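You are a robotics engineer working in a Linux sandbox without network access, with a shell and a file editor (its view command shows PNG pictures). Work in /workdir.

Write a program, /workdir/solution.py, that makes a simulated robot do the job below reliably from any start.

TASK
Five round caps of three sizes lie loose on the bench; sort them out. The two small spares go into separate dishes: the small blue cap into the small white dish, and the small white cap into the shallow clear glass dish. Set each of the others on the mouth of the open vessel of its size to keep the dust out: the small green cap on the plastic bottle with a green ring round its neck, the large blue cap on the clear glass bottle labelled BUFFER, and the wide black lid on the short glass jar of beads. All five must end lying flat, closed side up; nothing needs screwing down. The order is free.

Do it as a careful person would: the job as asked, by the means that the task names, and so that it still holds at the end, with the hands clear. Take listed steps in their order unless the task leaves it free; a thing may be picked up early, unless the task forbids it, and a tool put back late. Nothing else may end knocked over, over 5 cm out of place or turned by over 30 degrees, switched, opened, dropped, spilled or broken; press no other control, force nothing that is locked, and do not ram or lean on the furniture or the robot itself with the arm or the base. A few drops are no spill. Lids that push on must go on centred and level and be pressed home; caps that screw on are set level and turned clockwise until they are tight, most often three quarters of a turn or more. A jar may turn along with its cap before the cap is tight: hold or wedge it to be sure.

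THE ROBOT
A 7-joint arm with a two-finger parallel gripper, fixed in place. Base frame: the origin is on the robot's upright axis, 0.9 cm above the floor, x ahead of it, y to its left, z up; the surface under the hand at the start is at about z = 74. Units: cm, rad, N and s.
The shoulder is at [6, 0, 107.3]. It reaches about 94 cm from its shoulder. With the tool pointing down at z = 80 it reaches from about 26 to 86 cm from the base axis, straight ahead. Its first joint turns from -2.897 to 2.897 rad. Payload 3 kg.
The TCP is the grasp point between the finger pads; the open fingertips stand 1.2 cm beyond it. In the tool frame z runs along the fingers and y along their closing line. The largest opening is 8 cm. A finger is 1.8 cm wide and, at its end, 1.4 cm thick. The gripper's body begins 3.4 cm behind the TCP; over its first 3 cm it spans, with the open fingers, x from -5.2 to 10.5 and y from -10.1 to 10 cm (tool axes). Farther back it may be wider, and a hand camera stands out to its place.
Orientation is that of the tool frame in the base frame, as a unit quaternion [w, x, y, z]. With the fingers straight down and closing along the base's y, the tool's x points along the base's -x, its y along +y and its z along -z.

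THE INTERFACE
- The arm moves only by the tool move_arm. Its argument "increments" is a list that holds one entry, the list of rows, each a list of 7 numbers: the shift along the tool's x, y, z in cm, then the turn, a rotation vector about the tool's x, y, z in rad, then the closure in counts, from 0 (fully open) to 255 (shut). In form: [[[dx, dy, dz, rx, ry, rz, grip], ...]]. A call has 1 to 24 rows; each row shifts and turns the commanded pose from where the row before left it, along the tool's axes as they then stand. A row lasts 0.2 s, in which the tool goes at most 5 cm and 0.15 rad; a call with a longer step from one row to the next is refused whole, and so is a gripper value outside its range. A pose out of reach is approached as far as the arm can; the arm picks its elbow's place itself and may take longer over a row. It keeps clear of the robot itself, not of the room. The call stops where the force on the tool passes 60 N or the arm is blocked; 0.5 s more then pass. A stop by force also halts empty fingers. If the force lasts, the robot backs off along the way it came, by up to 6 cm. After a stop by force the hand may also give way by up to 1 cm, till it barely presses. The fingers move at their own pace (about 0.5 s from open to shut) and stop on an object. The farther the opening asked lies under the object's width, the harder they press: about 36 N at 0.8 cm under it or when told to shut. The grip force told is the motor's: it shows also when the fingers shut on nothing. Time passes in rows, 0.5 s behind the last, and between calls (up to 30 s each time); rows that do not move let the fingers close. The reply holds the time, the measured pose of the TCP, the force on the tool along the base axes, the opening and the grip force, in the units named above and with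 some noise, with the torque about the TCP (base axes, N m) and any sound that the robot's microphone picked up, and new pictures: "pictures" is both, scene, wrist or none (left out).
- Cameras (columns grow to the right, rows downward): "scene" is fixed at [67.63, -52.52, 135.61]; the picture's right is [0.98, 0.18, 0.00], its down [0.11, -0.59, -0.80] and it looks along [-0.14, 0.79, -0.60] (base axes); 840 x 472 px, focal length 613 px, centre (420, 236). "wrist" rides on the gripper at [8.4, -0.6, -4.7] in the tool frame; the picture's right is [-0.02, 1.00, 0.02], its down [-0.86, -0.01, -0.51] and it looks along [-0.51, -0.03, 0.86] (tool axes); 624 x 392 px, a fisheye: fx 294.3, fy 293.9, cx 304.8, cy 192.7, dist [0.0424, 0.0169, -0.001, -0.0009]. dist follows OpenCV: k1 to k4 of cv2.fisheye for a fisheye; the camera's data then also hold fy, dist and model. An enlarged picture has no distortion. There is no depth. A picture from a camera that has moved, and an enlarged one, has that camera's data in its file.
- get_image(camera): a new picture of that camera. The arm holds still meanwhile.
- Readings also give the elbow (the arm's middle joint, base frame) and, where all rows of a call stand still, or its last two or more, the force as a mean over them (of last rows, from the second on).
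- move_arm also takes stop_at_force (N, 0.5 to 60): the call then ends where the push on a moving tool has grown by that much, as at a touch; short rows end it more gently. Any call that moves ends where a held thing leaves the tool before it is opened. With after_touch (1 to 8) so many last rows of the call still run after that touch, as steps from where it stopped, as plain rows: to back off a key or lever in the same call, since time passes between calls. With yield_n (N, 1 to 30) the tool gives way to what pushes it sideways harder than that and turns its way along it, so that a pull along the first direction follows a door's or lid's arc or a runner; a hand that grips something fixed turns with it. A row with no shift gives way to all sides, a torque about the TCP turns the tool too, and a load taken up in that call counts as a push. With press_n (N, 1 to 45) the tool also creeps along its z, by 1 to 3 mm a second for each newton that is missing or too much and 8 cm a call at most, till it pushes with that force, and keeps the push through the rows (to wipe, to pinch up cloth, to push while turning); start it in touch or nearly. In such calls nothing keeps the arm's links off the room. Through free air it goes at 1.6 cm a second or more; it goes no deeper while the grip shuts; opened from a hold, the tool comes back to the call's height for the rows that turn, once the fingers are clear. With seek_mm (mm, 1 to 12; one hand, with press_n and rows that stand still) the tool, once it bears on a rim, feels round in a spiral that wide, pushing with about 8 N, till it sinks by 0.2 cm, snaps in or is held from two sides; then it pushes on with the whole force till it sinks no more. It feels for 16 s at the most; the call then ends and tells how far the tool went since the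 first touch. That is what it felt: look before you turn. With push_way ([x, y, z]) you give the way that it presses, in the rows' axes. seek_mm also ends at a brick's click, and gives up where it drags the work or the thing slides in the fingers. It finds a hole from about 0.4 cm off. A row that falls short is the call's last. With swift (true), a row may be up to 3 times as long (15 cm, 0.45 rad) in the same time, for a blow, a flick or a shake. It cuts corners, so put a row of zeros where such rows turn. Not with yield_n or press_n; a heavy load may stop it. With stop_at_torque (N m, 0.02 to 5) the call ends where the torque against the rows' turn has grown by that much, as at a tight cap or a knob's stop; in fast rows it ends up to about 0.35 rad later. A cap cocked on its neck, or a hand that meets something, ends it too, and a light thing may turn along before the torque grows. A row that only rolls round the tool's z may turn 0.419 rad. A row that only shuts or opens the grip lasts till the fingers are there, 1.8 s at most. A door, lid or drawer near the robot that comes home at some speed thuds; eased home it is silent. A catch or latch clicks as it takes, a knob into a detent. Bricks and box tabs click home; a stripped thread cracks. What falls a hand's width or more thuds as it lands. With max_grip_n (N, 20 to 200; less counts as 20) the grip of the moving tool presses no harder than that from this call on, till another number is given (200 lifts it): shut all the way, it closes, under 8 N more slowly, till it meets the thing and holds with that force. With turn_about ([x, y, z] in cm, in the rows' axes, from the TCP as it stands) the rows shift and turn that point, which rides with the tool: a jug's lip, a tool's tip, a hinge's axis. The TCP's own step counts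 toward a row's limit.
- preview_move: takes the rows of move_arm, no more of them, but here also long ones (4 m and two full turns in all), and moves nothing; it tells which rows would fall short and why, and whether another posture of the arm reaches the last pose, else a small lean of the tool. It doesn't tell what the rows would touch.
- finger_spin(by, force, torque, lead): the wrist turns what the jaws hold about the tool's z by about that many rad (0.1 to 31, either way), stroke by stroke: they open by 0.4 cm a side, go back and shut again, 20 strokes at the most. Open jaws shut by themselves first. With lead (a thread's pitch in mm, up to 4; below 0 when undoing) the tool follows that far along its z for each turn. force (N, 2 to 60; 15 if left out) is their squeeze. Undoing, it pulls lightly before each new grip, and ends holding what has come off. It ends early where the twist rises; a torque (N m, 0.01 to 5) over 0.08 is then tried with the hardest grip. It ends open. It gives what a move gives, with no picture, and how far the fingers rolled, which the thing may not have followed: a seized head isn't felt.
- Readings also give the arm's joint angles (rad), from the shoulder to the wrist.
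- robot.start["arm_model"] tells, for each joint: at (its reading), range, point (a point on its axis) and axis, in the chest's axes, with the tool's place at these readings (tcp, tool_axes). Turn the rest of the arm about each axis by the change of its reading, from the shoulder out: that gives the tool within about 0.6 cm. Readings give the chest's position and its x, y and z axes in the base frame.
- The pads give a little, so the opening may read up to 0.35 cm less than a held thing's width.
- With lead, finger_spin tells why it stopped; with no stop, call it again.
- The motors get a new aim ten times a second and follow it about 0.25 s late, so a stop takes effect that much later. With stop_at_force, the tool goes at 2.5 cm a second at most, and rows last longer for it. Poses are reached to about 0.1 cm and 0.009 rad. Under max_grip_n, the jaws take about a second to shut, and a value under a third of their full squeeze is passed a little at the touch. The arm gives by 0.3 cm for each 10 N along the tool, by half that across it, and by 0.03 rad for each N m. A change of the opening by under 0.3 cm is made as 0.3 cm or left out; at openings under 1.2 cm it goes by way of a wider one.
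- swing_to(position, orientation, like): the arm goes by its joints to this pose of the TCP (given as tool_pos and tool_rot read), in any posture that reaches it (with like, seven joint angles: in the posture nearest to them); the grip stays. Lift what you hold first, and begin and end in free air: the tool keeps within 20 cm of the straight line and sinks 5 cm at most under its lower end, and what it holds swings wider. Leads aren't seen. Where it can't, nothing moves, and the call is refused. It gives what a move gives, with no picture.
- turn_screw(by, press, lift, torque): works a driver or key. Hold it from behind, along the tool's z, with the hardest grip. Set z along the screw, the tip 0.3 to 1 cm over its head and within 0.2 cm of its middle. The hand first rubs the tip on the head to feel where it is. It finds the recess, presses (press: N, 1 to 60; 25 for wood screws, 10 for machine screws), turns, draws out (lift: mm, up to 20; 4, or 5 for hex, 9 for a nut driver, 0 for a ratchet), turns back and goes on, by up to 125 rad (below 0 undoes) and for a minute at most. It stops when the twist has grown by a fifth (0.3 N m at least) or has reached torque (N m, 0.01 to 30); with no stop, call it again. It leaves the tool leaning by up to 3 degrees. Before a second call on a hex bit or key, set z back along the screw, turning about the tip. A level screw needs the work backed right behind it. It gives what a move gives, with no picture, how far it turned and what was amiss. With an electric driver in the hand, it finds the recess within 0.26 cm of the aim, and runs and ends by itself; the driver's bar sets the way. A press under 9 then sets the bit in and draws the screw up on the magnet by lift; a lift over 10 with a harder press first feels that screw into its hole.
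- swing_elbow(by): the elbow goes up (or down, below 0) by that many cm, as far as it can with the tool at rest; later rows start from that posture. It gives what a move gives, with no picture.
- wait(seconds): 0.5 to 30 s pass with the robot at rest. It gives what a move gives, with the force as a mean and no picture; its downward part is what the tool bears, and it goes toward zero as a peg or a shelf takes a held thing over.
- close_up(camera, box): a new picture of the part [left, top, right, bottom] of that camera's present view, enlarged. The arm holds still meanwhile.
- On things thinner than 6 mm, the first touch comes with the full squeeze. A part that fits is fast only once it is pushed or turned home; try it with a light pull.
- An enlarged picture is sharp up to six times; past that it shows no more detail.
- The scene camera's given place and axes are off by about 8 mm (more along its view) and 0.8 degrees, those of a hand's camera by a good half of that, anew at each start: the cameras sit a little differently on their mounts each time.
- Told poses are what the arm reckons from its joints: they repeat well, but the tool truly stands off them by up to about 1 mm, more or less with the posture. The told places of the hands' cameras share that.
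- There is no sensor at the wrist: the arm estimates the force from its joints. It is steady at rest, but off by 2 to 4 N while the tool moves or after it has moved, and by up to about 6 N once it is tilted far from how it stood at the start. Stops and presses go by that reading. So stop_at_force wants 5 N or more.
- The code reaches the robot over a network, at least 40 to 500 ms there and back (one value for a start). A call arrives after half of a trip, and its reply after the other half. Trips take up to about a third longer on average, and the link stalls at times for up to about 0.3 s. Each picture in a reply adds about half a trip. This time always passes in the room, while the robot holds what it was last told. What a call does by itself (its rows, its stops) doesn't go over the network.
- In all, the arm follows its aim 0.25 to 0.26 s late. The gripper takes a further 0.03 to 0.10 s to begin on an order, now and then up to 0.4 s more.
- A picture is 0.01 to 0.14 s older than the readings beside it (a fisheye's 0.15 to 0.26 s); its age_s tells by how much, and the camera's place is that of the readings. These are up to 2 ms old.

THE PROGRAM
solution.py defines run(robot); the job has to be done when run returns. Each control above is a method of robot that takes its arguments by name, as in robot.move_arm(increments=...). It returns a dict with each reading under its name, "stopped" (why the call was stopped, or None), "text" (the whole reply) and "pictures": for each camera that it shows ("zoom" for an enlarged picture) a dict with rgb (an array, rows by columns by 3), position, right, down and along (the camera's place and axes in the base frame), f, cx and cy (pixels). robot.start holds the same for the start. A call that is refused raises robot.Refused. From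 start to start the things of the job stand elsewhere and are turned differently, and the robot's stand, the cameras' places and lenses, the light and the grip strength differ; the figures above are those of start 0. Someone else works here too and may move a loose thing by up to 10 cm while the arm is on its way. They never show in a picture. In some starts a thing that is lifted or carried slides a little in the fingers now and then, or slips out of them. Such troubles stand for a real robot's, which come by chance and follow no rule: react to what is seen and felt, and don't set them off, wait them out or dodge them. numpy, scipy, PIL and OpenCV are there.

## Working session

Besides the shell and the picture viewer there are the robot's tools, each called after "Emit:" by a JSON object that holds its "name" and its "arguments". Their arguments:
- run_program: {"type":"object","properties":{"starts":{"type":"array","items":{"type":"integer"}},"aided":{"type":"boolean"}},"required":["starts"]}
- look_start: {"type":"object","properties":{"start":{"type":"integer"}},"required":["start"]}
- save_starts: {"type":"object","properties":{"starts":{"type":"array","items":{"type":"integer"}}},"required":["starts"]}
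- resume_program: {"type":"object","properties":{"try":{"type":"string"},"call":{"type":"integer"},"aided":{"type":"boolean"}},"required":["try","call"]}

Start 0 reads:
clock: 0.0
tool_pos: [42.8, 26.16, 103.95]
tool_rot: [0.0, 0.001, 1.0, 0.0]
ft_force: [0.0, 0.0, 0.0]
torque: [0.0, 0.0, 0.0]
width: 8.01
grip_force: 0.1
joint angles: [0.595, -0.25, 0.023, 2.433, 0.007, 0.958, 0.614]
elbow: [5.99, 0.2, 139.99]
chest position: [-0.02, 0.0, 107.31]
chest axes: [[1.0, -0.0004, 0.0], [0.0004, 1.0, 0.0], [0.0, 0.0, 1.0]]
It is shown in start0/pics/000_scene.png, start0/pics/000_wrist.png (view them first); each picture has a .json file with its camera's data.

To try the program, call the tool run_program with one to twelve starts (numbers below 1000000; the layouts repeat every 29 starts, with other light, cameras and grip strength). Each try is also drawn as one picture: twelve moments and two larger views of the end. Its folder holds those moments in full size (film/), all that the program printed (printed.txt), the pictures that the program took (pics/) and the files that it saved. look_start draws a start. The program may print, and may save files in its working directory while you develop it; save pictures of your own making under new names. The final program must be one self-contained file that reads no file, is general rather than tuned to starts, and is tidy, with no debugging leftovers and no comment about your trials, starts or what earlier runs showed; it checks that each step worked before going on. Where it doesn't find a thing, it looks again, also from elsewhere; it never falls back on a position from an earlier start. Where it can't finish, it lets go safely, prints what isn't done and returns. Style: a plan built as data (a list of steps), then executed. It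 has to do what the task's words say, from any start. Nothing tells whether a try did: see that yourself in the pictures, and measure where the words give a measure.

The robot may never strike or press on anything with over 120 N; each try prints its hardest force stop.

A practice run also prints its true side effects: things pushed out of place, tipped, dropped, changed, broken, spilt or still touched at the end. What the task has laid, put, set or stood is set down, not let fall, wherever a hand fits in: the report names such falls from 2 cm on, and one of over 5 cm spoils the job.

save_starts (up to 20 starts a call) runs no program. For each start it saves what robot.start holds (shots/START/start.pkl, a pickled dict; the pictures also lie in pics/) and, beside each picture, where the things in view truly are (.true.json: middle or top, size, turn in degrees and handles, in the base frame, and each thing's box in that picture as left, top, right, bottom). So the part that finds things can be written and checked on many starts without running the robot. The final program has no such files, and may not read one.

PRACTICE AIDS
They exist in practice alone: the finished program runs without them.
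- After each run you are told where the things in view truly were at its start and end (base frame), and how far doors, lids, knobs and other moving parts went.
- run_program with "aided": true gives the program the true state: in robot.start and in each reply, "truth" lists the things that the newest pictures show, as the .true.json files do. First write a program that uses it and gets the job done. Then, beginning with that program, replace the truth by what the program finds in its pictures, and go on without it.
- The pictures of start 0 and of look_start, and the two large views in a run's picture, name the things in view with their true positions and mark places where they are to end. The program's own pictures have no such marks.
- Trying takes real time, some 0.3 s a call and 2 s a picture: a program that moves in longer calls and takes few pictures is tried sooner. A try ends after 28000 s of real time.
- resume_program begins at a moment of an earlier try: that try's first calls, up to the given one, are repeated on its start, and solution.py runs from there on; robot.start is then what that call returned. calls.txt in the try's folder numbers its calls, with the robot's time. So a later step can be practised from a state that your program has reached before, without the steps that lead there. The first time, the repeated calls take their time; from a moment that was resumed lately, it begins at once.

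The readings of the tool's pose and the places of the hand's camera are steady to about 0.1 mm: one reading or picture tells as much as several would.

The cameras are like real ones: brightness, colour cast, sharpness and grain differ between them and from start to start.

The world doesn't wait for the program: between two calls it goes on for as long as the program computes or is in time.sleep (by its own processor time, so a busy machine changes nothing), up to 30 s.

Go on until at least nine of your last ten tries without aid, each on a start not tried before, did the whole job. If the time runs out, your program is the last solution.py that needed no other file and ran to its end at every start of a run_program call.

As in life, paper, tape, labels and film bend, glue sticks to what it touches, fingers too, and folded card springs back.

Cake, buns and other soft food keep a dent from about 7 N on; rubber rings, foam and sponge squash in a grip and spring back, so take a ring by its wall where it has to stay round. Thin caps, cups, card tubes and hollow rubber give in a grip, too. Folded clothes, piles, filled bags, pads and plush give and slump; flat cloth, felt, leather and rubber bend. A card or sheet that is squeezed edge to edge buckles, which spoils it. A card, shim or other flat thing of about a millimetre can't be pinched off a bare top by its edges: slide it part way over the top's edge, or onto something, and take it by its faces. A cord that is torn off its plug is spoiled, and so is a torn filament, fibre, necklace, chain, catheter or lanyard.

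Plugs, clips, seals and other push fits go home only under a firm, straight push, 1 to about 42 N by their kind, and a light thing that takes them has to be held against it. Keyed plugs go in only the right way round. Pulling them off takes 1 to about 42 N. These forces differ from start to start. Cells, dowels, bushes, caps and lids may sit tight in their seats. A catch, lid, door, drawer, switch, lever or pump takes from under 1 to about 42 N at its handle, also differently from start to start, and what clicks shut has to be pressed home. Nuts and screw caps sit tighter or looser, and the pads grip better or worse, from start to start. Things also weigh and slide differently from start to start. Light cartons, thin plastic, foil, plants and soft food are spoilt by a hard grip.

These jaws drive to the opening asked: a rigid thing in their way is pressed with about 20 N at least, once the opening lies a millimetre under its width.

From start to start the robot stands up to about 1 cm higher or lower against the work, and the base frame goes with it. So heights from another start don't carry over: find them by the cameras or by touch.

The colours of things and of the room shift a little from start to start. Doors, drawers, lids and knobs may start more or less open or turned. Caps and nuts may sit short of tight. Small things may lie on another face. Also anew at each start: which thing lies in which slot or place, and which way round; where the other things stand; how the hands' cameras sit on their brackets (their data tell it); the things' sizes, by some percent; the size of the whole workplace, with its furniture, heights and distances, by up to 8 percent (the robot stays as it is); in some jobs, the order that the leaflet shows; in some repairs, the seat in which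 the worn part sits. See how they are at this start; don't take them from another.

```bash
cd /workdir; ls -laR . | head -50; cat start0/pics/*.json; nproc; python3 -c "import cv2, scipy, numpy; print(cv2.__version__, scipy.__version__, numpy.__version__)"
```

```text
.:
total 16
drwxr-xr-x  4 agent agent 4096 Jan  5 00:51 .
drwxr-xr-x 22 root  root  4096 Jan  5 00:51 ..
drwxr-xr-x  2 agent agent 4096 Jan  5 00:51 pics
drwxr-xr-x  3 agent agent 4096 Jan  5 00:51 start0

./pics:
total 8
drwxr-xr-x 2 agent agent 4096 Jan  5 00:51 .
drwxr-xr-x 4 agent agent 4096 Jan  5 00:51 ..

./start0:
total 12
drwxr-xr-x 3 agent agent 4096 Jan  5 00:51 .
drwxr-xr-x 4 agent agent 4096 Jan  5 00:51 ..
drwxr-xr-x 2 agent agent 4096 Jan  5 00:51 pics

./start0/pics:
total 952
drwxr-xr-x 2 agent agent   4096 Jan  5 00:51 .
drwxr-xr-x 3 agent agent   4096 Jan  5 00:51 ..
-rw-r--r-- 1 agent agent    195 Jan  1  1970 000_scene.json
-rw-r--r-- 1 agent agent 604886 Jan  1  1970 000_scene.png
-rw-r--r-- 1 agent agent    272 Jan  1  1970 000_wrist.json
-rw-r--r-- 1 agent agent 350779 Jan  1  1970 000_wrist.png
{"position": [67.63, -52.52, 135.61], "right": [0.9843, 0.1766, 0.0], "down": [0.1053, -0.587, -0.8027], "along": [-0.1418, 0.7901, -0.5963], "f": 613.3, "cx": 420.0, "cy": 236.0, "age_s": 0.029}{"position": [34.39, 25.53, 108.64], "right": [0.022, 0.9995, -0.0216], "down": [0.8618, -0.008, 0.5071], "along": [0.5066, -0.0297, -0.8616], "f": 294.3, "cx": 304.8, "cy": 192.7, "fy": 293.9, "dist": [0.0424, 0.0169, -0.001, -0.0009], "model": "fisheye", "age_s": 0.174}2
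4.12.0 1.16.1 2.3.5
```

View /workdir/start0/pics/000_scene.png

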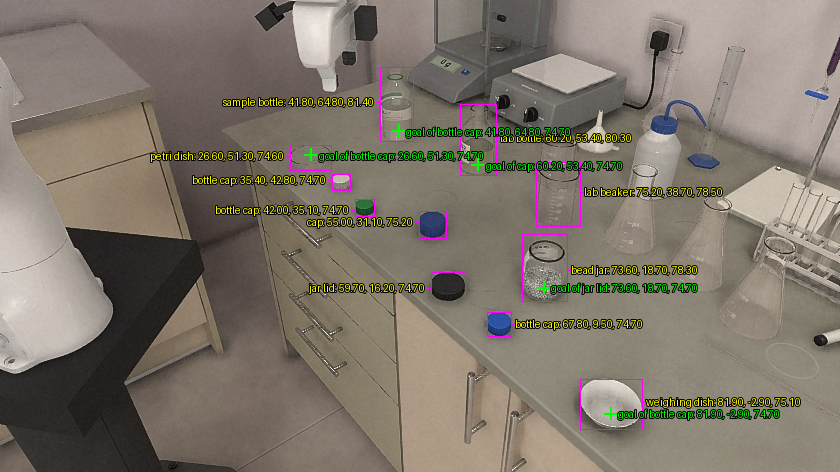

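View /workdir/start0/pics/000_wrist.png

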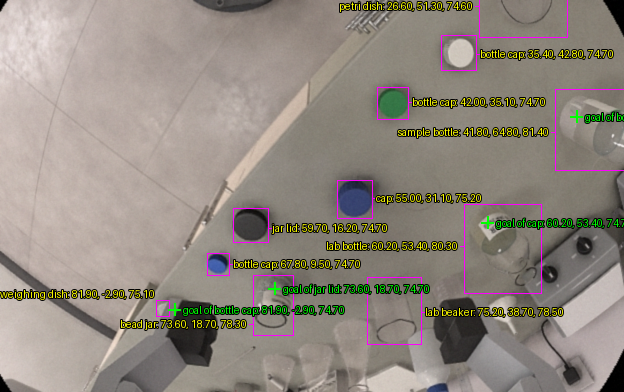

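Emit:
{"name": "save_starts", "arguments": {"starts": [0,1,2,3,4,5,6,7,8,9,10,11,12,13,14,15,16,17,18,19]}}

```text
shots/0: start.pkl, pics/000_scene.true.json, pics/000_wrist.true.json
shots/1: start.pkl, pics/000_scene.true.json, pics/000_wrist.true.json
shots/2: start.pkl, pics/000_scene.true.json, pics/000_wrist.true.json
shots/3: start.pkl, pics/000_scene.true.json, pics/000_wrist.true.json
shots/4: start.pkl, pics/000_scene.true.json, pics/000_wrist.true.json
shots/5: start.pkl, pics/000_scene.true.json, pics/000_wrist.true.json
shots/6: start.pkl, pics/000_scene.true.json, pics/000_wrist.true.json
shots/7: start.pkl, pics/000_scene.true.json, pics/000_wrist.true.json
shots/8: start.pkl, pics/000_scene.true.json, pics/000_wrist.true.json
shots/9: start.pkl, pics/000_scene.true.json, pics/000_wrist.true.json
shots/10: start.pkl, pics/000_scene.true.json, pics/000_wrist.true.json
shots/11: start.pkl, pics/000_scene.true.json, pics/000_wrist.true.json
shots/12: start.pkl, pics/000_scene.true.json, pics/000_wrist.true.json
shots/13: start.pkl, pics/000_scene.true.json, pics/000_wrist.true.json
shots/14: start.pkl, pics/000_scene.true.json, pics/000_wrist.true.json
shots/15: start.pkl, pics/000_scene.true.json, pics/000_wrist.true.json
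shots/16: start.pkl, pics/000_scene.true.json, pics/000_wrist.true.json
shots/17: start.pkl, pics/000_scene.true.json, pics/000_wrist.true.json
shots/18: start.pkl, pics/000_scene.true.json, pics/000_wrist.true.json
shots/19: start.pkl, pics/000_scene.true.json, pics/000_wrist.true.json
```

```bash
cd /workdir; ls shots/0/pics; cat shots/0/pics/000_scene.true.json; echo; python3 -c "
import pickle
s=pickle.load(open('shots/0/start.pkl','rb'))
for k,v in s.items():
    if k=='pictures':
        for c,p in v.items(): print(c,{a:(b if a!='rgb' else b.shape) for a,b in p.items()})
    else: print(k,v)
"
```

```text
000_scene.json
000_scene.png
000_scene.true.json
000_wrist.json
000_wrist.png
000_wrist.true.json
{"time_s": 0.0, "things": [{"name": "bottle cap", "centre": [67.8, 9.5, 74.7], "size": [3.3, 3.3, 1.5], "yaw": -61.0, "tilt": 0, "foot_top_z": [74.0, 75.5], "box": [487, 312, 511, 336]}, {"name": "weighing dish", "centre": [81.9, -2.9, 75.1], "size": [7.1, 6.9, 2.2], "yaw": 161.0, "tilt": 0, "foot_top_z": [74.0, 76.2], "box": [580, 379, 642, 429]}, {"name": "bottle cap", "centre": [35.4, 42.8, 74.7], "size": [3.3, 3.3, 1.5], "yaw": -63.0, "tilt": 0, "foot_top_z": [74.0, 75.5], "box": [332, 174, 350, 190]}, {"name": "petri dish", "centre": [26.6, 51.3, 74.6], "size": [8.2, 8.2, 1.3], "yaw": -19.0, "tilt": 0, "foot_top_z": [74.0, 75.3], "box": [290, 145, 331, 170]}, {"name": "bottle cap", "centre": [42.0, 35.1, 74.7], "size": [3.3, 3.3, 1.5], "yaw": -71.0, "tilt": 0, "foot_top_z": [74.0, 75.5], "box": [355, 199, 374, 216]}, {"name": "sample bottle", "centre": [41.8, 64.8, 81.4], "size": [6.7, 6.7, 14.8], "yaw": -122.0, "tilt": 0, "foot_top_z": [74.0, 88.8], "box": [380, 67, 413, 141]}, {"name": "cap", "centre": [55.0, 31.1, 75.2], "size": [4.4, 4.4, 2.4], "yaw": -64.0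, "tilt": 0, "foot_top_z": [74.0, 76.4], "box": [419, 211, 446, 238]}, {"name": "lab bottle", "centre": [60.2, 53.4, 80.3], "size": [6.6, 6.6, 12.7], "yaw": -70.0, "tilt": 0, "foot_top_z": [74.0, 86.7], "box": [460, 104, 496, 175]}, {"name": "jar lid", "centre": [59.7, 16.2, 74.7], "size": [5.1, 5.1, 1.4], "yaw": -96.0, "tilt": 0, "foot_top_z": [74.0, 75.4], "box": [431, 272, 465, 301]}, {"name": "bead jar", "centre": [73.6, 18.7, 78.3], "size": [6.0, 6.0, 8.7], "yaw": -141.0, "tilt": 0, "foot_top_z": [74.0, 82.7], "box": [522, 234, 567, 301]}, {"name": "lab beaker", "centre": [75.2, 38.7, 78.5], "size": [6.9, 6.5, 9.1], "yaw": 3.0, "tilt": 0, "foot_top_z": [74.0, 83.1], "box": [536, 162, 580, 226]}]}
stopped None
text clock: 0.0
tool_pos: [42.8, 26.16, 103.95]
tool_rot: [0.0, 0.001, 1.0, 0.0]
ft_force: [0.0, 0.0, 0.0]
torque: [0.0, 0.0, 0.0]
width: 8.01
grip_force: 0.1
joint angles: [0.595, -0.25, 0.023, 2.433, 0.007, 0.958, 0.614]
elbow: [5.99, 0.2, 139.99]
chest position: [-0.02, 0.0, 107.31]
chest axes: [[1.0, -0.0004, 0.0], [0.0004, 1.0, 0.0], [0.0, 0.0, 1.0]]
clock 0.0
tool_pos [42.8, 26.16, 103.95]
tool_rot [0.0, 0.001, 1.0, 0.0]
ft_force [0.0, 0.0, 0.0]
torque [0.0, 0.0, 0.0]
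width 8.01
grip_force 0.1
joint angles [0.595, -0.25, 0.023, 2.433, 0.007, 0.958, 0.614]
elbow [5.99, 0.2, 139.99]
chest position [-0.02, 0.0, 107.31]
chest axes [[1.0, -0.0004, 0.0], [0.0004, 1.0, 0.0], [0.0, 0.0, 1.0]]
scene {'position': array([ 67.63, -52.52, 135.61]), 'right': array([0.9843, 0.1766, 0.    ]), 'down': array([ 0.1053, -0.587 , -0.8027]), 'along': array([-0.1418,  0.7901, -0.5963]), 'f': 613.3, 'cx': 420.0, 'cy': 236.0, 'age_s': 0.029, 'rgb': (472, 840, 3)}
wrist {'position': array([ 34.39,  25.53, 108.64]), 'right': array([ 0.022 ,  0.9995, -0.0216]), 'down': array([ 0.8618, -0.008 ,  0.5071]), 'along': array([ 0.5066, -0.0297, -0.8616]), 'f': 294.3, 'cx': 304.8, 'cy': 192.7, 'fy': 293.9, 'dist': array([ 0.0424,  0.0169, -0.001 , -0.0009]), 'model': 'fisheye', 'age_s': 0.174, 'rgb': (392, 624, 3)}
arm_model {'at': [0.59586, -0.24976, 0.02217, 2.43247, 0.00681, 0.95853, 0.61401], 'range': [[-2.86234, 2.86234], [-1.72788, 1.72788], [-2.86234, 2.86234], [0.10472, 3.03687], [-2.86234, 2.86234], [-0.57596, 3.12414], [-3.64774, 2.07694]], 'point': [[6.0, 0.0, 0.0], [6.0, 0.0, 0.0], [-0.47, -4.38, 30.62], [6.05, 0.25, 32.66], [35.59, 21.12, 17.36], [35.59, 21.12, 17.36], [42.79, 26.19, 6.66]], 'axis': [[0.0, 0.0, 1.0], [-0.5612, 0.8277, 0.0], [-0.2046, -0.1388, 0.969], [-0.5788, 0.8154, -0.0055], [0.6693, 0.4713, -0.5744], [-0.5757, 0.8177, 0.0001], [0.0003, 0.0003, -1.0]], 'slides': [False, False, False, False, False, False, False], 'tcp': [42.79, 26.19, -3.34], 'tool_axes': [[-1.0, 0.0006, -0.0003], [0.0006, 1.0, 0.0003], [0.0003, 0.0003, -1.0]]}
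```

```bash
cd /workdir; mkdir -p dev; cat > dev/mont.py <<'E'
import sys,cv2,numpy as np
def mont(ims,cols,scale=1):
    h=max(i.shape[0] for i in ims);w=max(i.shape[1] for i in ims)
    rows=(len(ims)+cols-1)//cols
    o=np.zeros((rows*h,cols*w,3),np.uint8)
    for k,i in enumerate(ims):
        if i.ndim==2:i=np.dstack([i]*3)
        o[k//cols*h:k//cols*h+i.shape[0],k%cols*w:k%cols*w+i.shape[1]]=i
    if scale!=1:o=cv2.resize(o,None,fx=scale,fy=scale,interpolation=cv2.INTER_AREA if scale<1 else cv2.INTER_CUBIC)
    return o
if __name__=='__main__':
    out=sys.argv[1];cols=int(sys.argv[2]);sc=float(sys.argv[3])
    ims=[]
    for f in sys.argv[4:]:
        i=cv2.imread(f);cv2.putText(i,f[-40:],(5,15),0,0.5,(0,255,255),1);ims.append(i)
    cv2.imwrite(out,mont(ims,cols,sc))
E
python3 dev/mont.py dev/m1.png 2 1 shots/{0,1,2,3,4,5}/pics/000_scene.png; python3 dev/mont.py dev/m2.png 2 1 shots/{6,7,8,9,10,11}/pics/000_scene.png;python3 dev/mont.py dev/m3.png 2 1 shots/{12,13,14,15,16,17,18,19}/pics/000_scene.png
```

```text
(no output)
```

View /workdir/dev/m1.png

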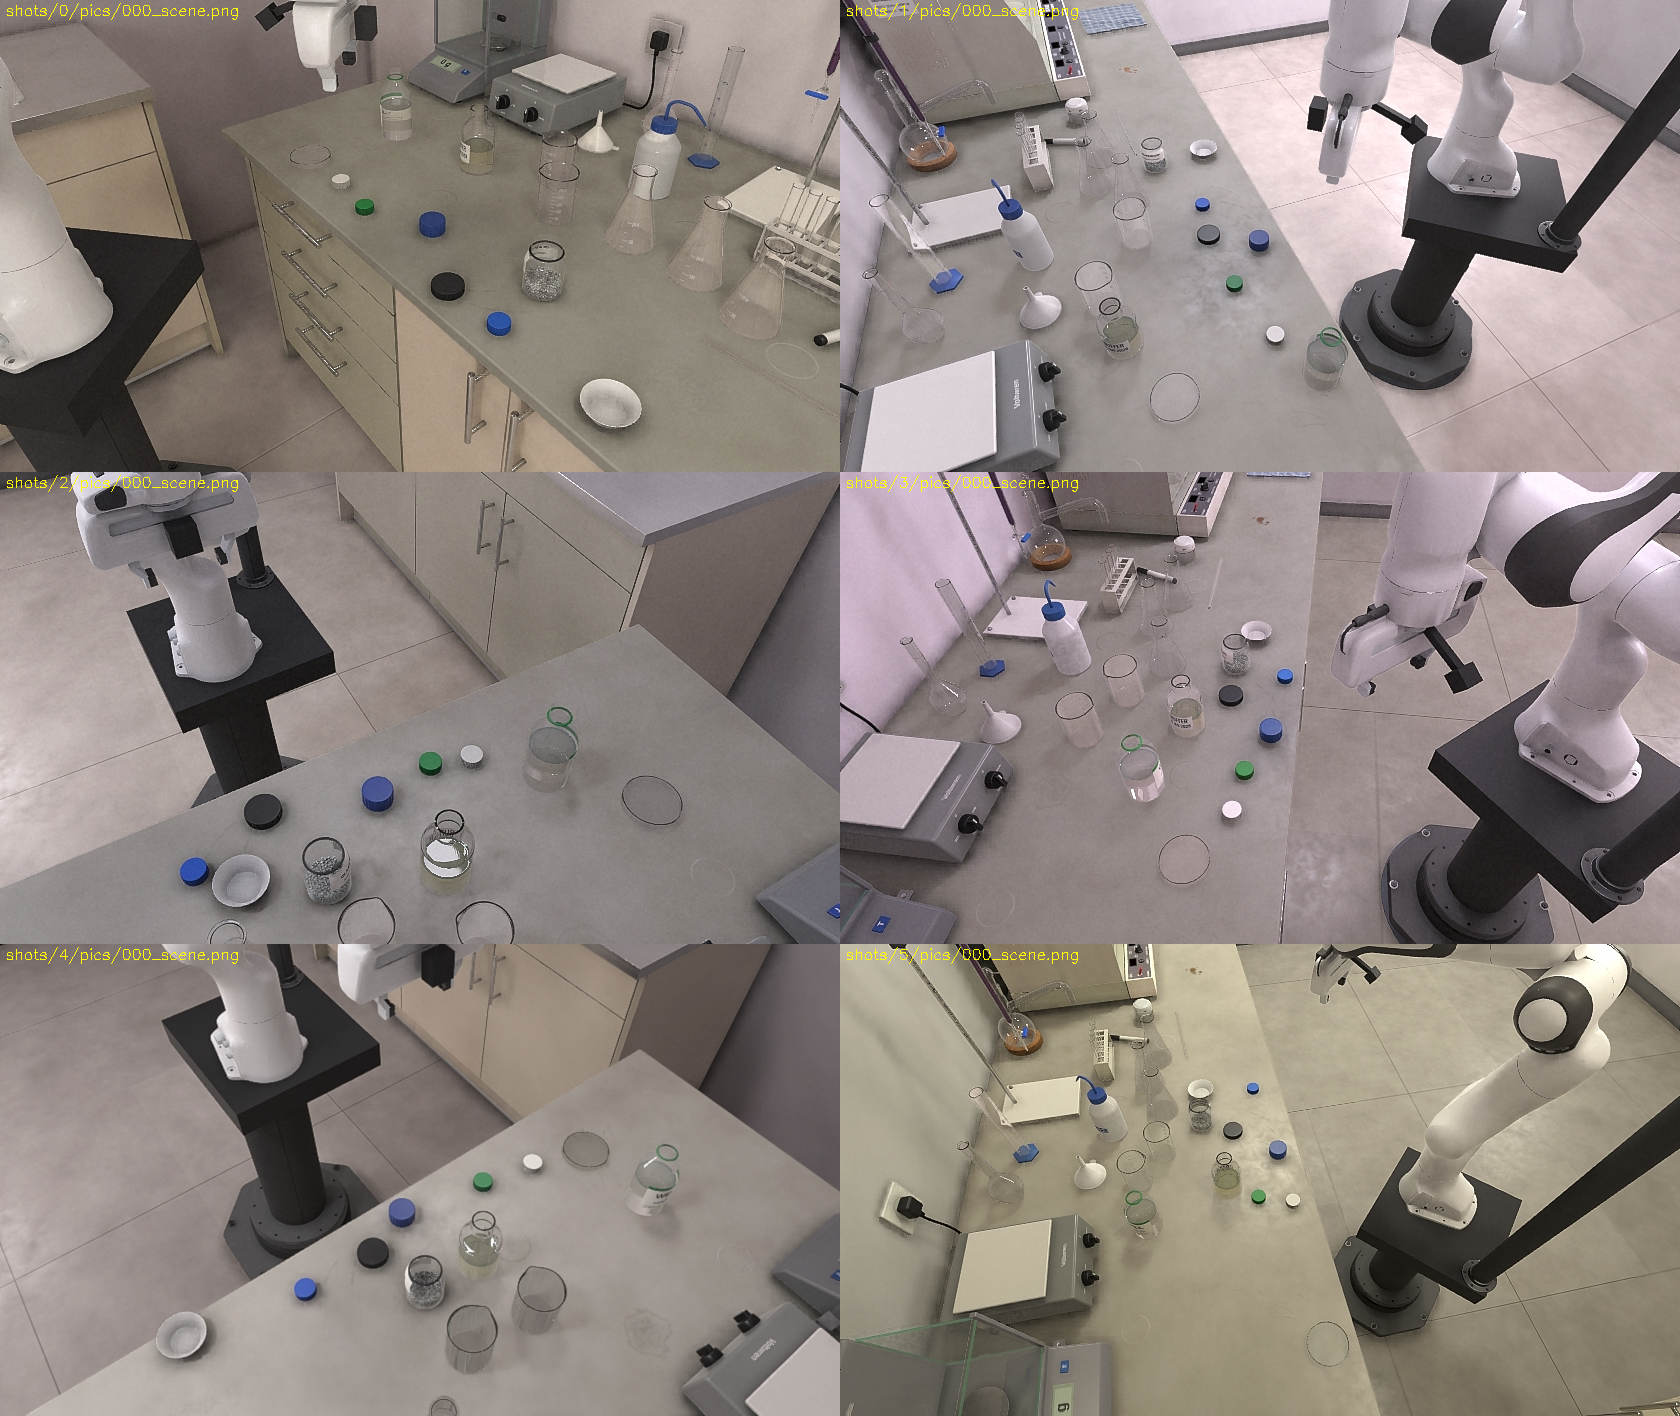

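Emit:
{"name": "save_starts", "arguments": {"starts": [20,21,22,23,24,25,26,27,28]}}

```text
shots/20: start.pkl, pics/000_scene.true.json, pics/000_wrist.true.json
shots/21: start.pkl, pics/000_scene.true.json, pics/000_wrist.true.json
shots/22: start.pkl, pics/000_scene.true.json, pics/000_wrist.true.json
shots/23: start.pkl, pics/000_scene.true.json, pics/000_wrist.true.json
shots/24: start.pkl, pics/000_scene.true.json, pics/000_wrist.true.json
shots/25: start.pkl, pics/000_scene.true.json, pics/000_wrist.true.json
shots/26: start.pkl, pics/000_scene.true.json, pics/000_wrist.true.json
shots/27: start.pkl, pics/000_scene.true.json, pics/000_wrist.true.json
shots/28: start.pkl, pics/000_scene.true.json, pics/000_wrist.true.json
```

View /workdir/dev/m2.png

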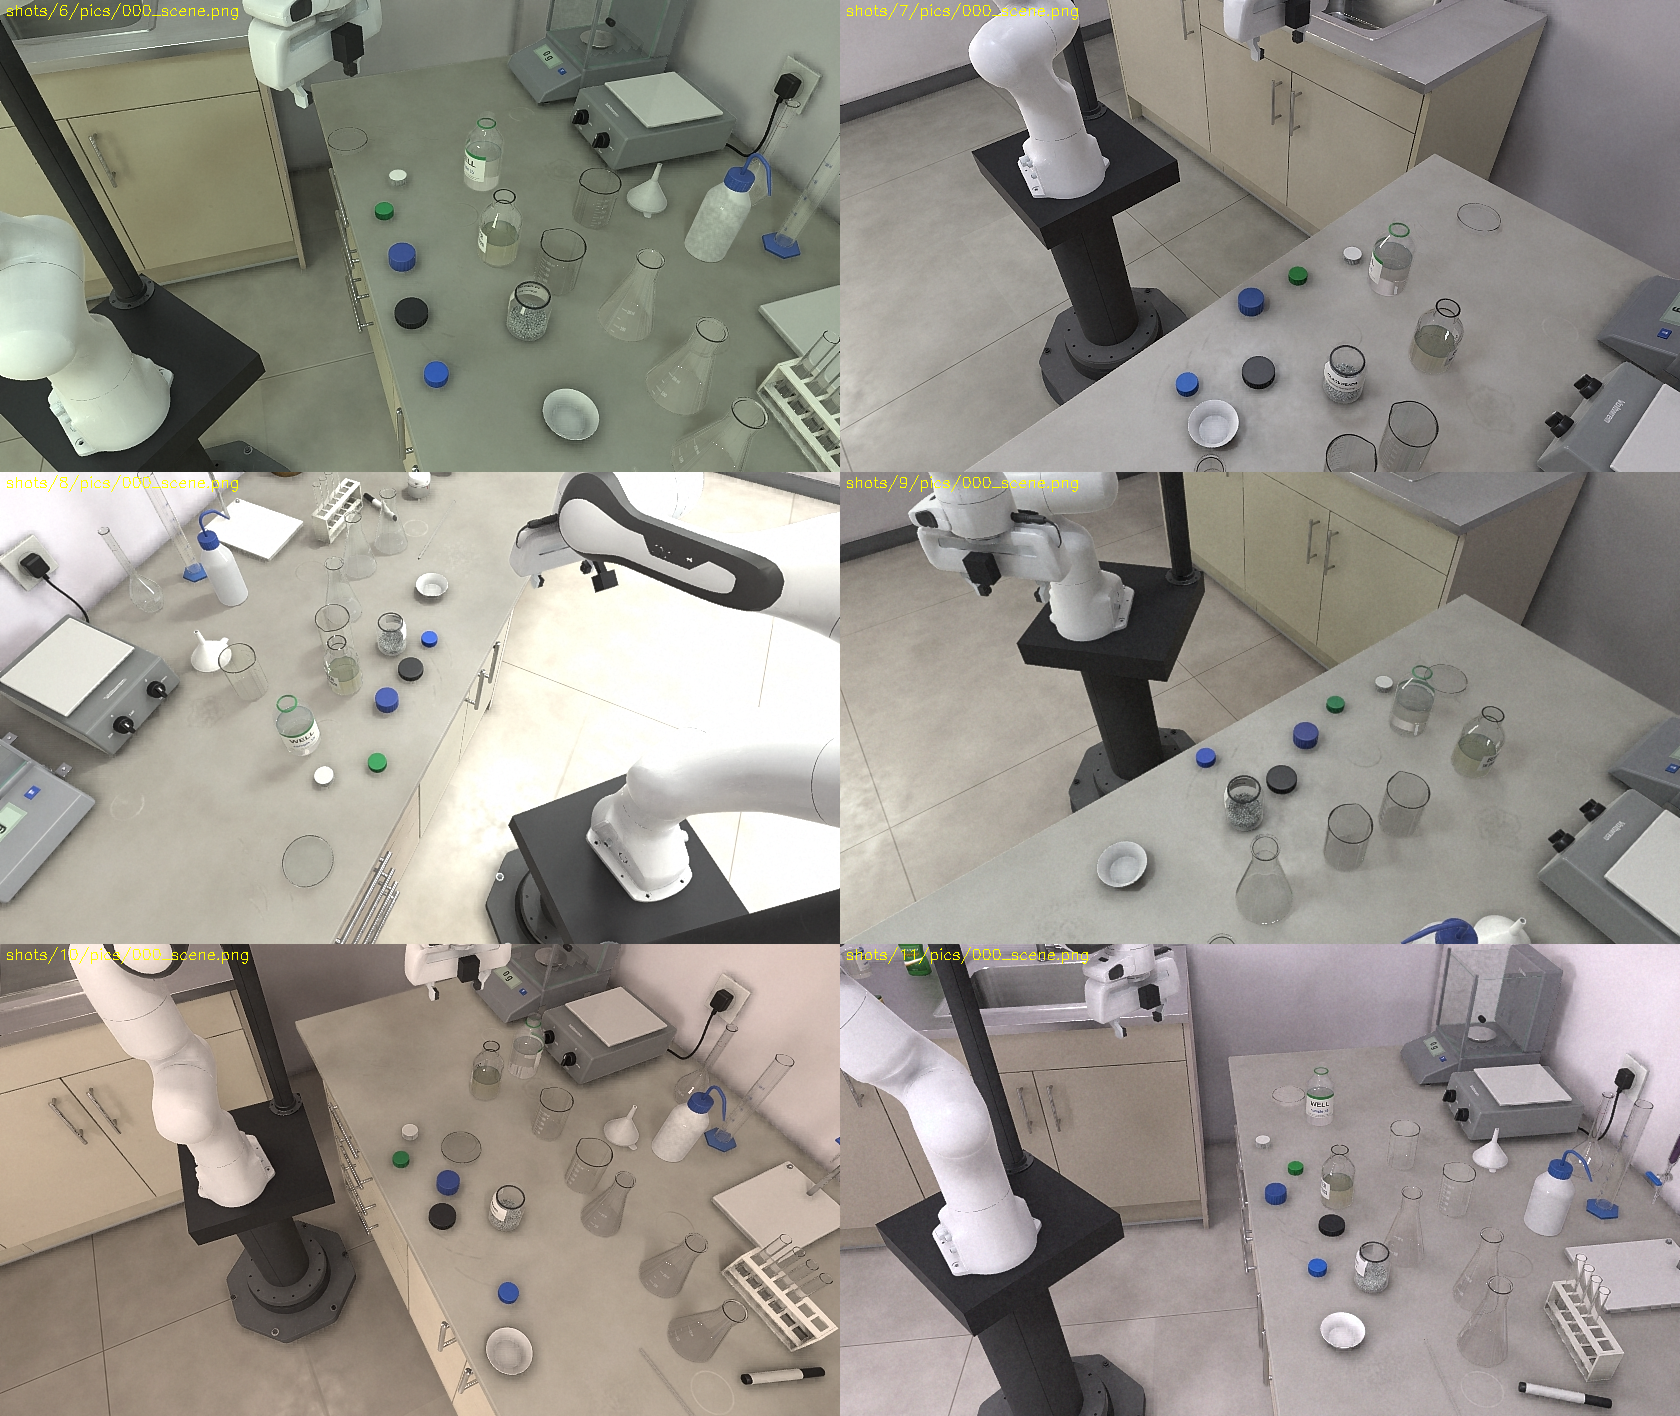

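```bash
cd /workdir; cat > dev/tab.py <<'E'
import json,pickle,numpy as np
for s in range(29):
    st=pickle.load(open(f'shots/{s}/start.pkl','rb'))
    T={}
    for c in ('scene','wrist'):
        for t in json.load(open(f'shots/{s}/pics/000_{c}.true.json'))['things']:
            T[(t['name'],tuple(t['centre']))]=t
    print(s,st['tool_pos'],st['tool_rot'],'cam',st['pictures']['scene']['position'],st['pictures']['scene']['f'], st['chest position'])
    print('   ',' | '.join(f"{t['name'][:9]} {t['centre'][0]:.0f},{t['centre'][1]:.0f} {t['size'][0]}x{t['size'][2]}"+(f" T{t['tilt']}" if t['tilt'] else '') for t in T.values()), list(T.values())[0]['foot_top_z'][0])
E
python3 dev/tab.py
```

```text
0 [42.8, 26.16, 103.95] [0.0, 0.001, 1.0, 0.0] cam [ 67.63 -52.52 135.61] 613.3 [-0.02, 0.0, 107.31]
    bottle ca 68,10 3.3x1.5 | weighing  82,-3 7.1x2.2 | bottle ca 35,43 3.3x1.5 | petri dis 27,51 8.2x1.3 | bottle ca 42,35 3.3x1.5 | sample bo 42,65 6.7x14.8 | cap 55,31 4.4x2.4 | lab bottl 60,53 6.6x12.7 | jar lid 60,16 5.1x1.4 | bead jar 74,19 6.0x8.7 | lab beake 75,39 6.9x9.1 74.0
1 [32.72, 45.4, 105.56] [0.0, 0.0, 1.0, 0.0] cam [ 29.83 100.14 147.72] 448.4 [0.0, 0.01, 107.29]
    bottle ca 63,32 3.3x1.5 | weighing  70,13 7.0x2.2 | bottle ca 37,60 3.3x1.5 | petri dis 50,76 8.1x1.3 | bottle ca 48,51 3.3x1.5 | sample bo 28,64 6.6x14.6 | cap 47,39 4.3x2.4 | lab bottl 63,70 6.5x12.6 | jar lid 58,40 5.0x1.4 | bead jar 80,22 5.9x8.6 73.3
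2 [40.12, -6.06, 121.35] [0.0, -0.001, 1.0, 0.001] cam [113.26 -16.76 171.57] 648.4 [0.0, -0.0, 107.29]
    bottle ca 58,-20 3.7x1.7 | weighing  64,-15 7.9x2.5 | bottle ca 62,26 3.7x1.7 | petri dis 83,45 9.2x1.5 | bottle ca 59,19 3.7x1.7 | sample bo 70,34 7.5x16.5 | cap 60,9 4.9x2.7 | lab bottl 77,10 7.3x14.2 | jar lid 54,-8 5.7x1.6 | bead jar 70,-4 6.7x9.7 84.1
3 [16.61, 40.11, 104.69] [0.0, 0.0, 1.0, -0.001] cam [-12.21  80.17 149.22] 487.1 [-0.0, 0.02, 107.29]
    bottle ca 48,35 3.3x1.5 | weighing  63,32 7.1x2.2 | bottle ca 26,61 3.3x1.5 | petri dis 22,72 8.2x1.3 | bottle ca 32,55 3.3x1.5 | sample bo 39,72 6.7x14.8 | cap 37,46 4.4x2.4 | lab bottl 48,58 6.6x12.7 | jar lid 49,48 5.1x1.4 | bead jar 57,42 6.0x8.7 74.7
4 [51.56, 4.91, 115.75] [0.0, 0.0, 1.0, 0.0] cam [104.88 -35.75 164.52] 622.9 [-0.0, -0.0, 107.32]
    bottle ca 59,-22 3.4x1.5 | weighing  55,-41 7.2x2.2 | bottle ca 62,23 3.4x1.5 | petri dis 66,33 8.3x1.3 | bottle ca 60,13 3.4x1.5 | sample bo 79,33 6.8x14.9 | cap 57,-2 4.4x2.5 | lab bottl 71,2 6.6x12.8 | jar lid 60,-10 5.1x1.4 | bead jar 70,-8 6.0x8.8 76.4
5 [49.5, -11.17, 118.35] [0.0, 0.0, 1.0, -0.001] cam [ 11.25  79.06 180.11] 411.1 [0.01, -0.02, 107.29]
    bottle ca 66,2 3.7x1.7 | weighing  79,12 8.0x2.5 | bottle ca 34,30 3.7x1.7 | petri dis 9,57 9.3x1.5 | bottle ca 42,34 3.7x1.7 | sample bo 61,57 7.5x16.6 | cap 46,19 4.9x2.7 | lab bottl 51,36 7.4x14.3 | jar lid 61,20 5.7x1.6 | bead jar 71,22 6.7x9.8 84.4
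6 [27.96, 37.83, 128.16] [0.0, 0.0, 1.0, 0.0] cam [ 77.25 -11.1  167.16] 565.5 [0.0, -0.0, 107.29]
    bottle ca 51,30 3.8x1.7 | weighing  71,35 8.2x2.5 | bottle ca 17,66 3.8x1.7 | petri dis -1,71 9.5x1.5 | bottle ca 21,56 3.8x1.7 | sample bo 32,77 7.7x17.0 | cap 32,47 5.0x2.8 | lab bottl 46,60 7.5x14.6 | jar lid 40,38 5.8x1.6 | bead jar 58,48 6.9x10.0 86.5
7 [43.53, 27.59, 110.18] [0.0, 0.0, 1.0, 0.0] cam [106.34 -32.19 150.97] 546.9 [0.0, 0.0, 107.3]
    bottle ca 66,-12 3.4x1.5 | weighing  75,-14 7.2x2.2 | bottle ca 66,27 3.4x1.5 | petri dis 76,53 8.4x1.3 | bottle ca 62,16 3.4x1.5 | sample bo 74,27 6.8x15.0 | cap 61,5 4.5x2.5 | lab bottl 88,20 6.7x12.9 | jar lid 72,-3 5.2x1.4 | bead jar 82,5 6.1x8.8 75.5
8 [40.17, 8.33, 117.99] [0.0, 0.0, 1.0, 0.0] cam [ -9.34  51.9  177.32] 491.6 [-0.01, -0.0, 107.31]
    bottle ca 59,24 3.8x1.7 | weighing  74,18 8.0x2.5 | bottle ca 34,57 3.8x1.7 | petri dis 19,64 9.3x1.5 | bottle ca 33,46 3.8x1.7 | sample bo 44,59 7.6x16.7 | cap 46,39 5.0x2.8 | lab bottl 55,46 7.4x14.4 | jar lid 53,32 5.7x1.6 | bead jar 61,33 6.8x9.8 84.8
9 [39.89, 9.6, 107.12] [0.0, 0.0, 1.0, 0.0] cam [100.47  57.27 154.06] 547.6 [-0.01, 0.01, 107.29]
    bottle ca 43,38 3.4x1.6 | weighing  66,31 7.4x2.3 | bottle ca 19,69 3.4x1.6 | petri dis 16,81 8.5x1.4 | bottle ca 26,60 3.4x1.6 | sample bo 28,73 6.9x15.3 | cap 36,55 4.6x2.5 | lab bottl 36,84 6.8x13.2 | jar lid 46,52 5.3x1.5 | bead jar 53,47 6.2x9.0 76.8
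10 [10.59, 54.45, 118.95] [0.0, -0.001, 1.0, 0.0] cam [ 85.76  17.58 172.72] 479.1 [-0.03, 0.0, 107.28]Traceback (most recent call last):
  File "/workdir/dev/tab.py", line 9, in <module>
    print('   ',' | '.join(f"{t['name'][:9]} {t['centre'][0]:.0f},{t['centre'][1]:.0f} {t['size'][0]}x{t['size'][2]}"+(f" T{t['tilt']}" if t['tilt'] else '') for t in T.values()), list(T.values())[0]['foot_top_z'][0])
                ~~~~~~~~~~^^^^^^^^^^^^^^^^^^^^^^^^^^^^^^^^^^^^^^^^^^^^^^^^^^^^^^^^^^^^^^^^^^^^^^^^^^^^^^^^^^^^^^^^^^^^^^^^^^^^^^^^^^^^^^^^^^^^^^^^^^^^^^^^^^^^^^^^^^^^^^^^^^^^^^^^
  File "/workdir/dev/tab.py", line 9, in <genexpr>
    print('   ',' | '.join(f"{t['name'][:9]} {t['centre'][0]:.0f},{t['centre'][1]:.0f} {t['size'][0]}x{t['size'][2]}"+(f" T{t['tilt']}" if t['tilt'] else '') for t in T.values()), list(T.values())[0]['foot_top_z'][0])
                                                                                        ~^^^^^^^^
KeyError: 'size'
```

```bash
cd /workdir; cat > dev/truth.py <<'E'
import json,pickle,numpy as np
def name_things(things):
    "names in order: blue small, dish, white, petri, green, ..."
    out={};prev=None
    caps=[t for t in things if t['name']=='bottle cap']
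    for i,t in enumerate(things):
        n=t['name']
        if n=='bottle cap':
            nx=things[i+1]['name'] if i+1<len(things) else ''
            if len(caps)==3: n=['blue','white','green'][[id(c) for c in caps].index(id(t))]
            else: n={'weighing dish':'blue','petri dish':'white','sample bottle':'green'}.get(nx,'cap?')
        n={'weighing dish':'dish','petri dish':'petri','sample bottle':'sample','cap':'large','lab bottle':'buffer','jar lid':'lid','bead jar':'jar'}.get(n,n)
        while n in out:n+='+'
        out[n]=t
    return out
def load(s):
    st=pickle.load(open(f'/workdir/shots/{s}/start.pkl','rb'))
    T={}
    for c in ('wrist','scene'):
        T.update(name_things(json.load(open(f'/workdir/shots/{s}/pics/000_{c}.true.json'))['things']))
    return st,T
E
cat > dev/tab.py <<'E'
from truth import *
import cv2
from mont import mont
ims=[]
col=dict(blue=(255,100,0),white=(255,255,255),green=(0,200,0),large=(255,0,0),lid=(0,0,0),dish=(220,220,220),petri=(255,255,0),sample=(0,200,0),buffer=(0,200,200),jar=(0,0,0))
for s in range(29):
    st,T=load(s)
    im=np.full((330,270,3),120,np.uint8)
    P=lambda p:(int((p[0]+30)*2),int((100-p[1])*2))
    cv2.circle(im,P((0,0)),5,(0,0,255),-1);cv2.circle(im,P((6,0)),160,(0,0,255),1)
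    cv2.drawMarker(im,P(st['tool_pos']),(0,0,255))
    ex=[]
    for n,t in T.items():
        if 'size' not in t: ex.append(t);continue
        cv2.circle(im,P(t['centre']),int(t['size'][0]),col.get(n,(200,0,200)),-1 if n in('blue','white','green','large','lid') else 1)
        if n not in col: ex.append((n,t['size']))
        if t.get('tilt'):ex.append((n,'tilt',t['tilt']))
    cv2.putText(im,str(s),(5,15),0,.5,(0,255,255));ims.append(im)
    sc=T['sample']['size'][2]/14.8
    gaps=[(round(np.hypot(*(np.array(T[a]['centre'][:2])-T[b]['centre'][:2])),1),a,b) for a in ('blue','white','green','large','lid','dish','petri','jar') for b in ('sample','buffer','jar') if a in T and b in T and a!=b]
    print(s,'z',T['sample']['foot_top_z'][0],'h %.1f sc %.3f'%(st['tool_pos'][2]-T['sample']['foot_top_z'][0],sc),'maxr %.0f'%max(np.hypot(T[n]['centre'][0]-6,T[n]['centre'][1]) for n in col if n in T),'minr %.0f'%min(np.hypot(T[n]['centre'][0]-6,T[n]['centre'][1]) for n in col if n in T),[n for n in col if n not in T],' '.join('%s %s-%s'%g for g in sorted(gaps)[:2]),ex)
cv2.imwrite('dev/m1.png',mont(ims,7))
E
python3 dev/tab.py
```

```text
0 z 74.0 h 30.0 sc 1.000 maxr 76 minr 50 [] 10.9 blue-jar 14.1 lid-jar [('lab beaker', [6.9, 6.5, 9.1])]
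1 z 73.3 h 32.3 sc 0.986 maxr 90 minr 57 [] 10.6 white-sample 13.0 dish-jar []
2 z 84.1 h 37.2 sc 1.115 maxr 89 minr 48 [] 11.9 dish-jar 12.2 white-sample []
3 z 74.7 h 30.0 sc 1.000 maxr 79 minr 54 [] 9.6 lid-jar 10.8 dish-jar []
4 z 76.4 h 39.3 sc 1.007 maxr 80 minr 51 [] 9.9 jar-buffer 10.7 lid-jar []
5 z 84.4 h 33.9 sc 1.122 maxr 79 minr 41 [] 8.8 green-buffer 10.0 lid-jar []
6 z 86.5 h 41.7 sc 1.149 maxr 81 minr 51 [] 17.3 jar-buffer 18.0 dish-jar []
7 z 75.5 h 34.7 sc 1.014 maxr 88 minr 55 [] 8.2 white-sample 13.1 lid-jar []
8 z 84.8 h 33.2 sc 1.128 maxr 71 minr 53 [] 8.7 lid-jar 8.8 blue-jar []
9 z 76.8 h 30.3 sc 1.034 maxr 90 minr 53 [] 9.2 lid-jar 10.8 white-sample []
10 z 85.6 h 33.4 sc 1.135 maxr 79 minr 41 [] 13.1 lid-jar 14.3 large-jar [('lab beaker', [8.0, 7.6, 10.3]), {'name': 'stirrer plate stir dial', 'centre': [10.5, 88.0, 90.9], 'handles': [[10.5, 88.2, 90.8]], 'moves': 'turns', 'axis': [-0.07, 0.99, -0.15], 'pivot': [10.4, 89.2, 90.7], 'now': 0.0, 'shut_open': [0.0, 180.0], 'box': [560, 108, 576, 123]}, {'name': 'stirrer plate heat dial', 'centre': [1.0, 87.3, 90.9], 'handles': [[0.9, 87.5, 90.8]], 'moves': 'turns', 'axis': [0.07, -0.99, 0.15], 'pivot': [0.9, 88.5, 90.7], 'now': 270.0, 'shut_open': [270.0, 0.0], 'box': [542, 86, 555, 100]}]
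11 z 75.6 h 32.3 sc 1.000 maxr 78 minr 55 [] 8.6 lid-buffer 9.7 blue-jar []
12 z 82.4 h 39.7 sc 1.108 maxr 82 minr 39 [] 8.3 green-jar 8.6 white-buffer [('lab beaker', [7.3, 6.9, 10.1])]
13 z 75.7 h 34.2 sc 1.020 maxr 83 minr 44 [] 9.7 large-sample 10.7 blue-jar []
14 z 83.7 h 39.1 sc 1.108 maxr 80 minr 41 [] 7.9 blue-jar 10.2 green-buffer []
15 z 82.3 h 33.1 sc 1.101 maxr 92 minr 51 [] 11.6 green-buffer 12.2 blue-jar []
16 z 74.0 h 29.9 sc 0.993 maxr 89 minr 55 [] 8.8 lid-jar 11.1 white-buffer []
17 z 85.5 h 34.9 sc 1.149 maxr 89 minr 49 [] 11.8 blue-jar 13.0 blue-buffer [('lab beaker', [8.1, 7.7, 11.0])]
18 z 84.3 h 35.0 sc 1.122 maxr 78 minr 49 [] 11.1 lid-buffer 11.5 green-buffer []
19 z 84.1 h 34.1 sc 1.122 maxr 84 minr 51 [] 10.9 white-sample 11.4 lid-jar []
20 z 74.8 h 31.8 sc 0.986 maxr 85 minr 51 [] 8.1 blue-jar 11.0 green-buffer [('conical flask', [7.7, 7.7, 14.5]), ('lab beaker', [6.5, 6.2, 9.4])]
21 z 73.9 h 28.9 sc 0.986 maxr 80 minr 50 [] 8.6 blue-jar 10.0 green-buffer []
22 z 76.2 h 30.8 sc 1.014 maxr 85 minr 51 [] 13.4 lid-jar 18.7 petri-sample []
23 z 84.7 h 38.9 sc 1.122 maxr 78 minr 42 [] 11.0 dish-jar 13.4 blue-jar []
24 z 83.9 h 36.4 sc 1.115 maxr 82 minr 41 [] 12.1 green-buffer 17.2 blue-jar [('conical flask', [8.5, 8.5, 14.9]), ('conical flask+', [8.5, 8.5, 14.9])]
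25 z 77.5 h 36.7 sc 1.020 maxr 92 minr 59 [] 10.1 lid-jar 10.5 blue-jar []
26 z 84.1 h 40.0 sc 1.128 maxr 79 minr 45 [] 9.0 blue-jar 11.7 lid-jar []
27 z 83.5 h 34.1 sc 1.101 maxr 77 minr 40 [] 8.7 green-buffer 9.7 large-buffer [('conical flask', [9.0, 9.0, 13.9]), ('lab beaker', [7.9, 7.5, 9.1]), ('lab beaker+', [7.9, 7.5, 9.1])]
28 z 76.8 h 33.2 sc 1.014 maxr 82 minr 54 [] 8.8 green-sample 9.7 jar-buffer []
```

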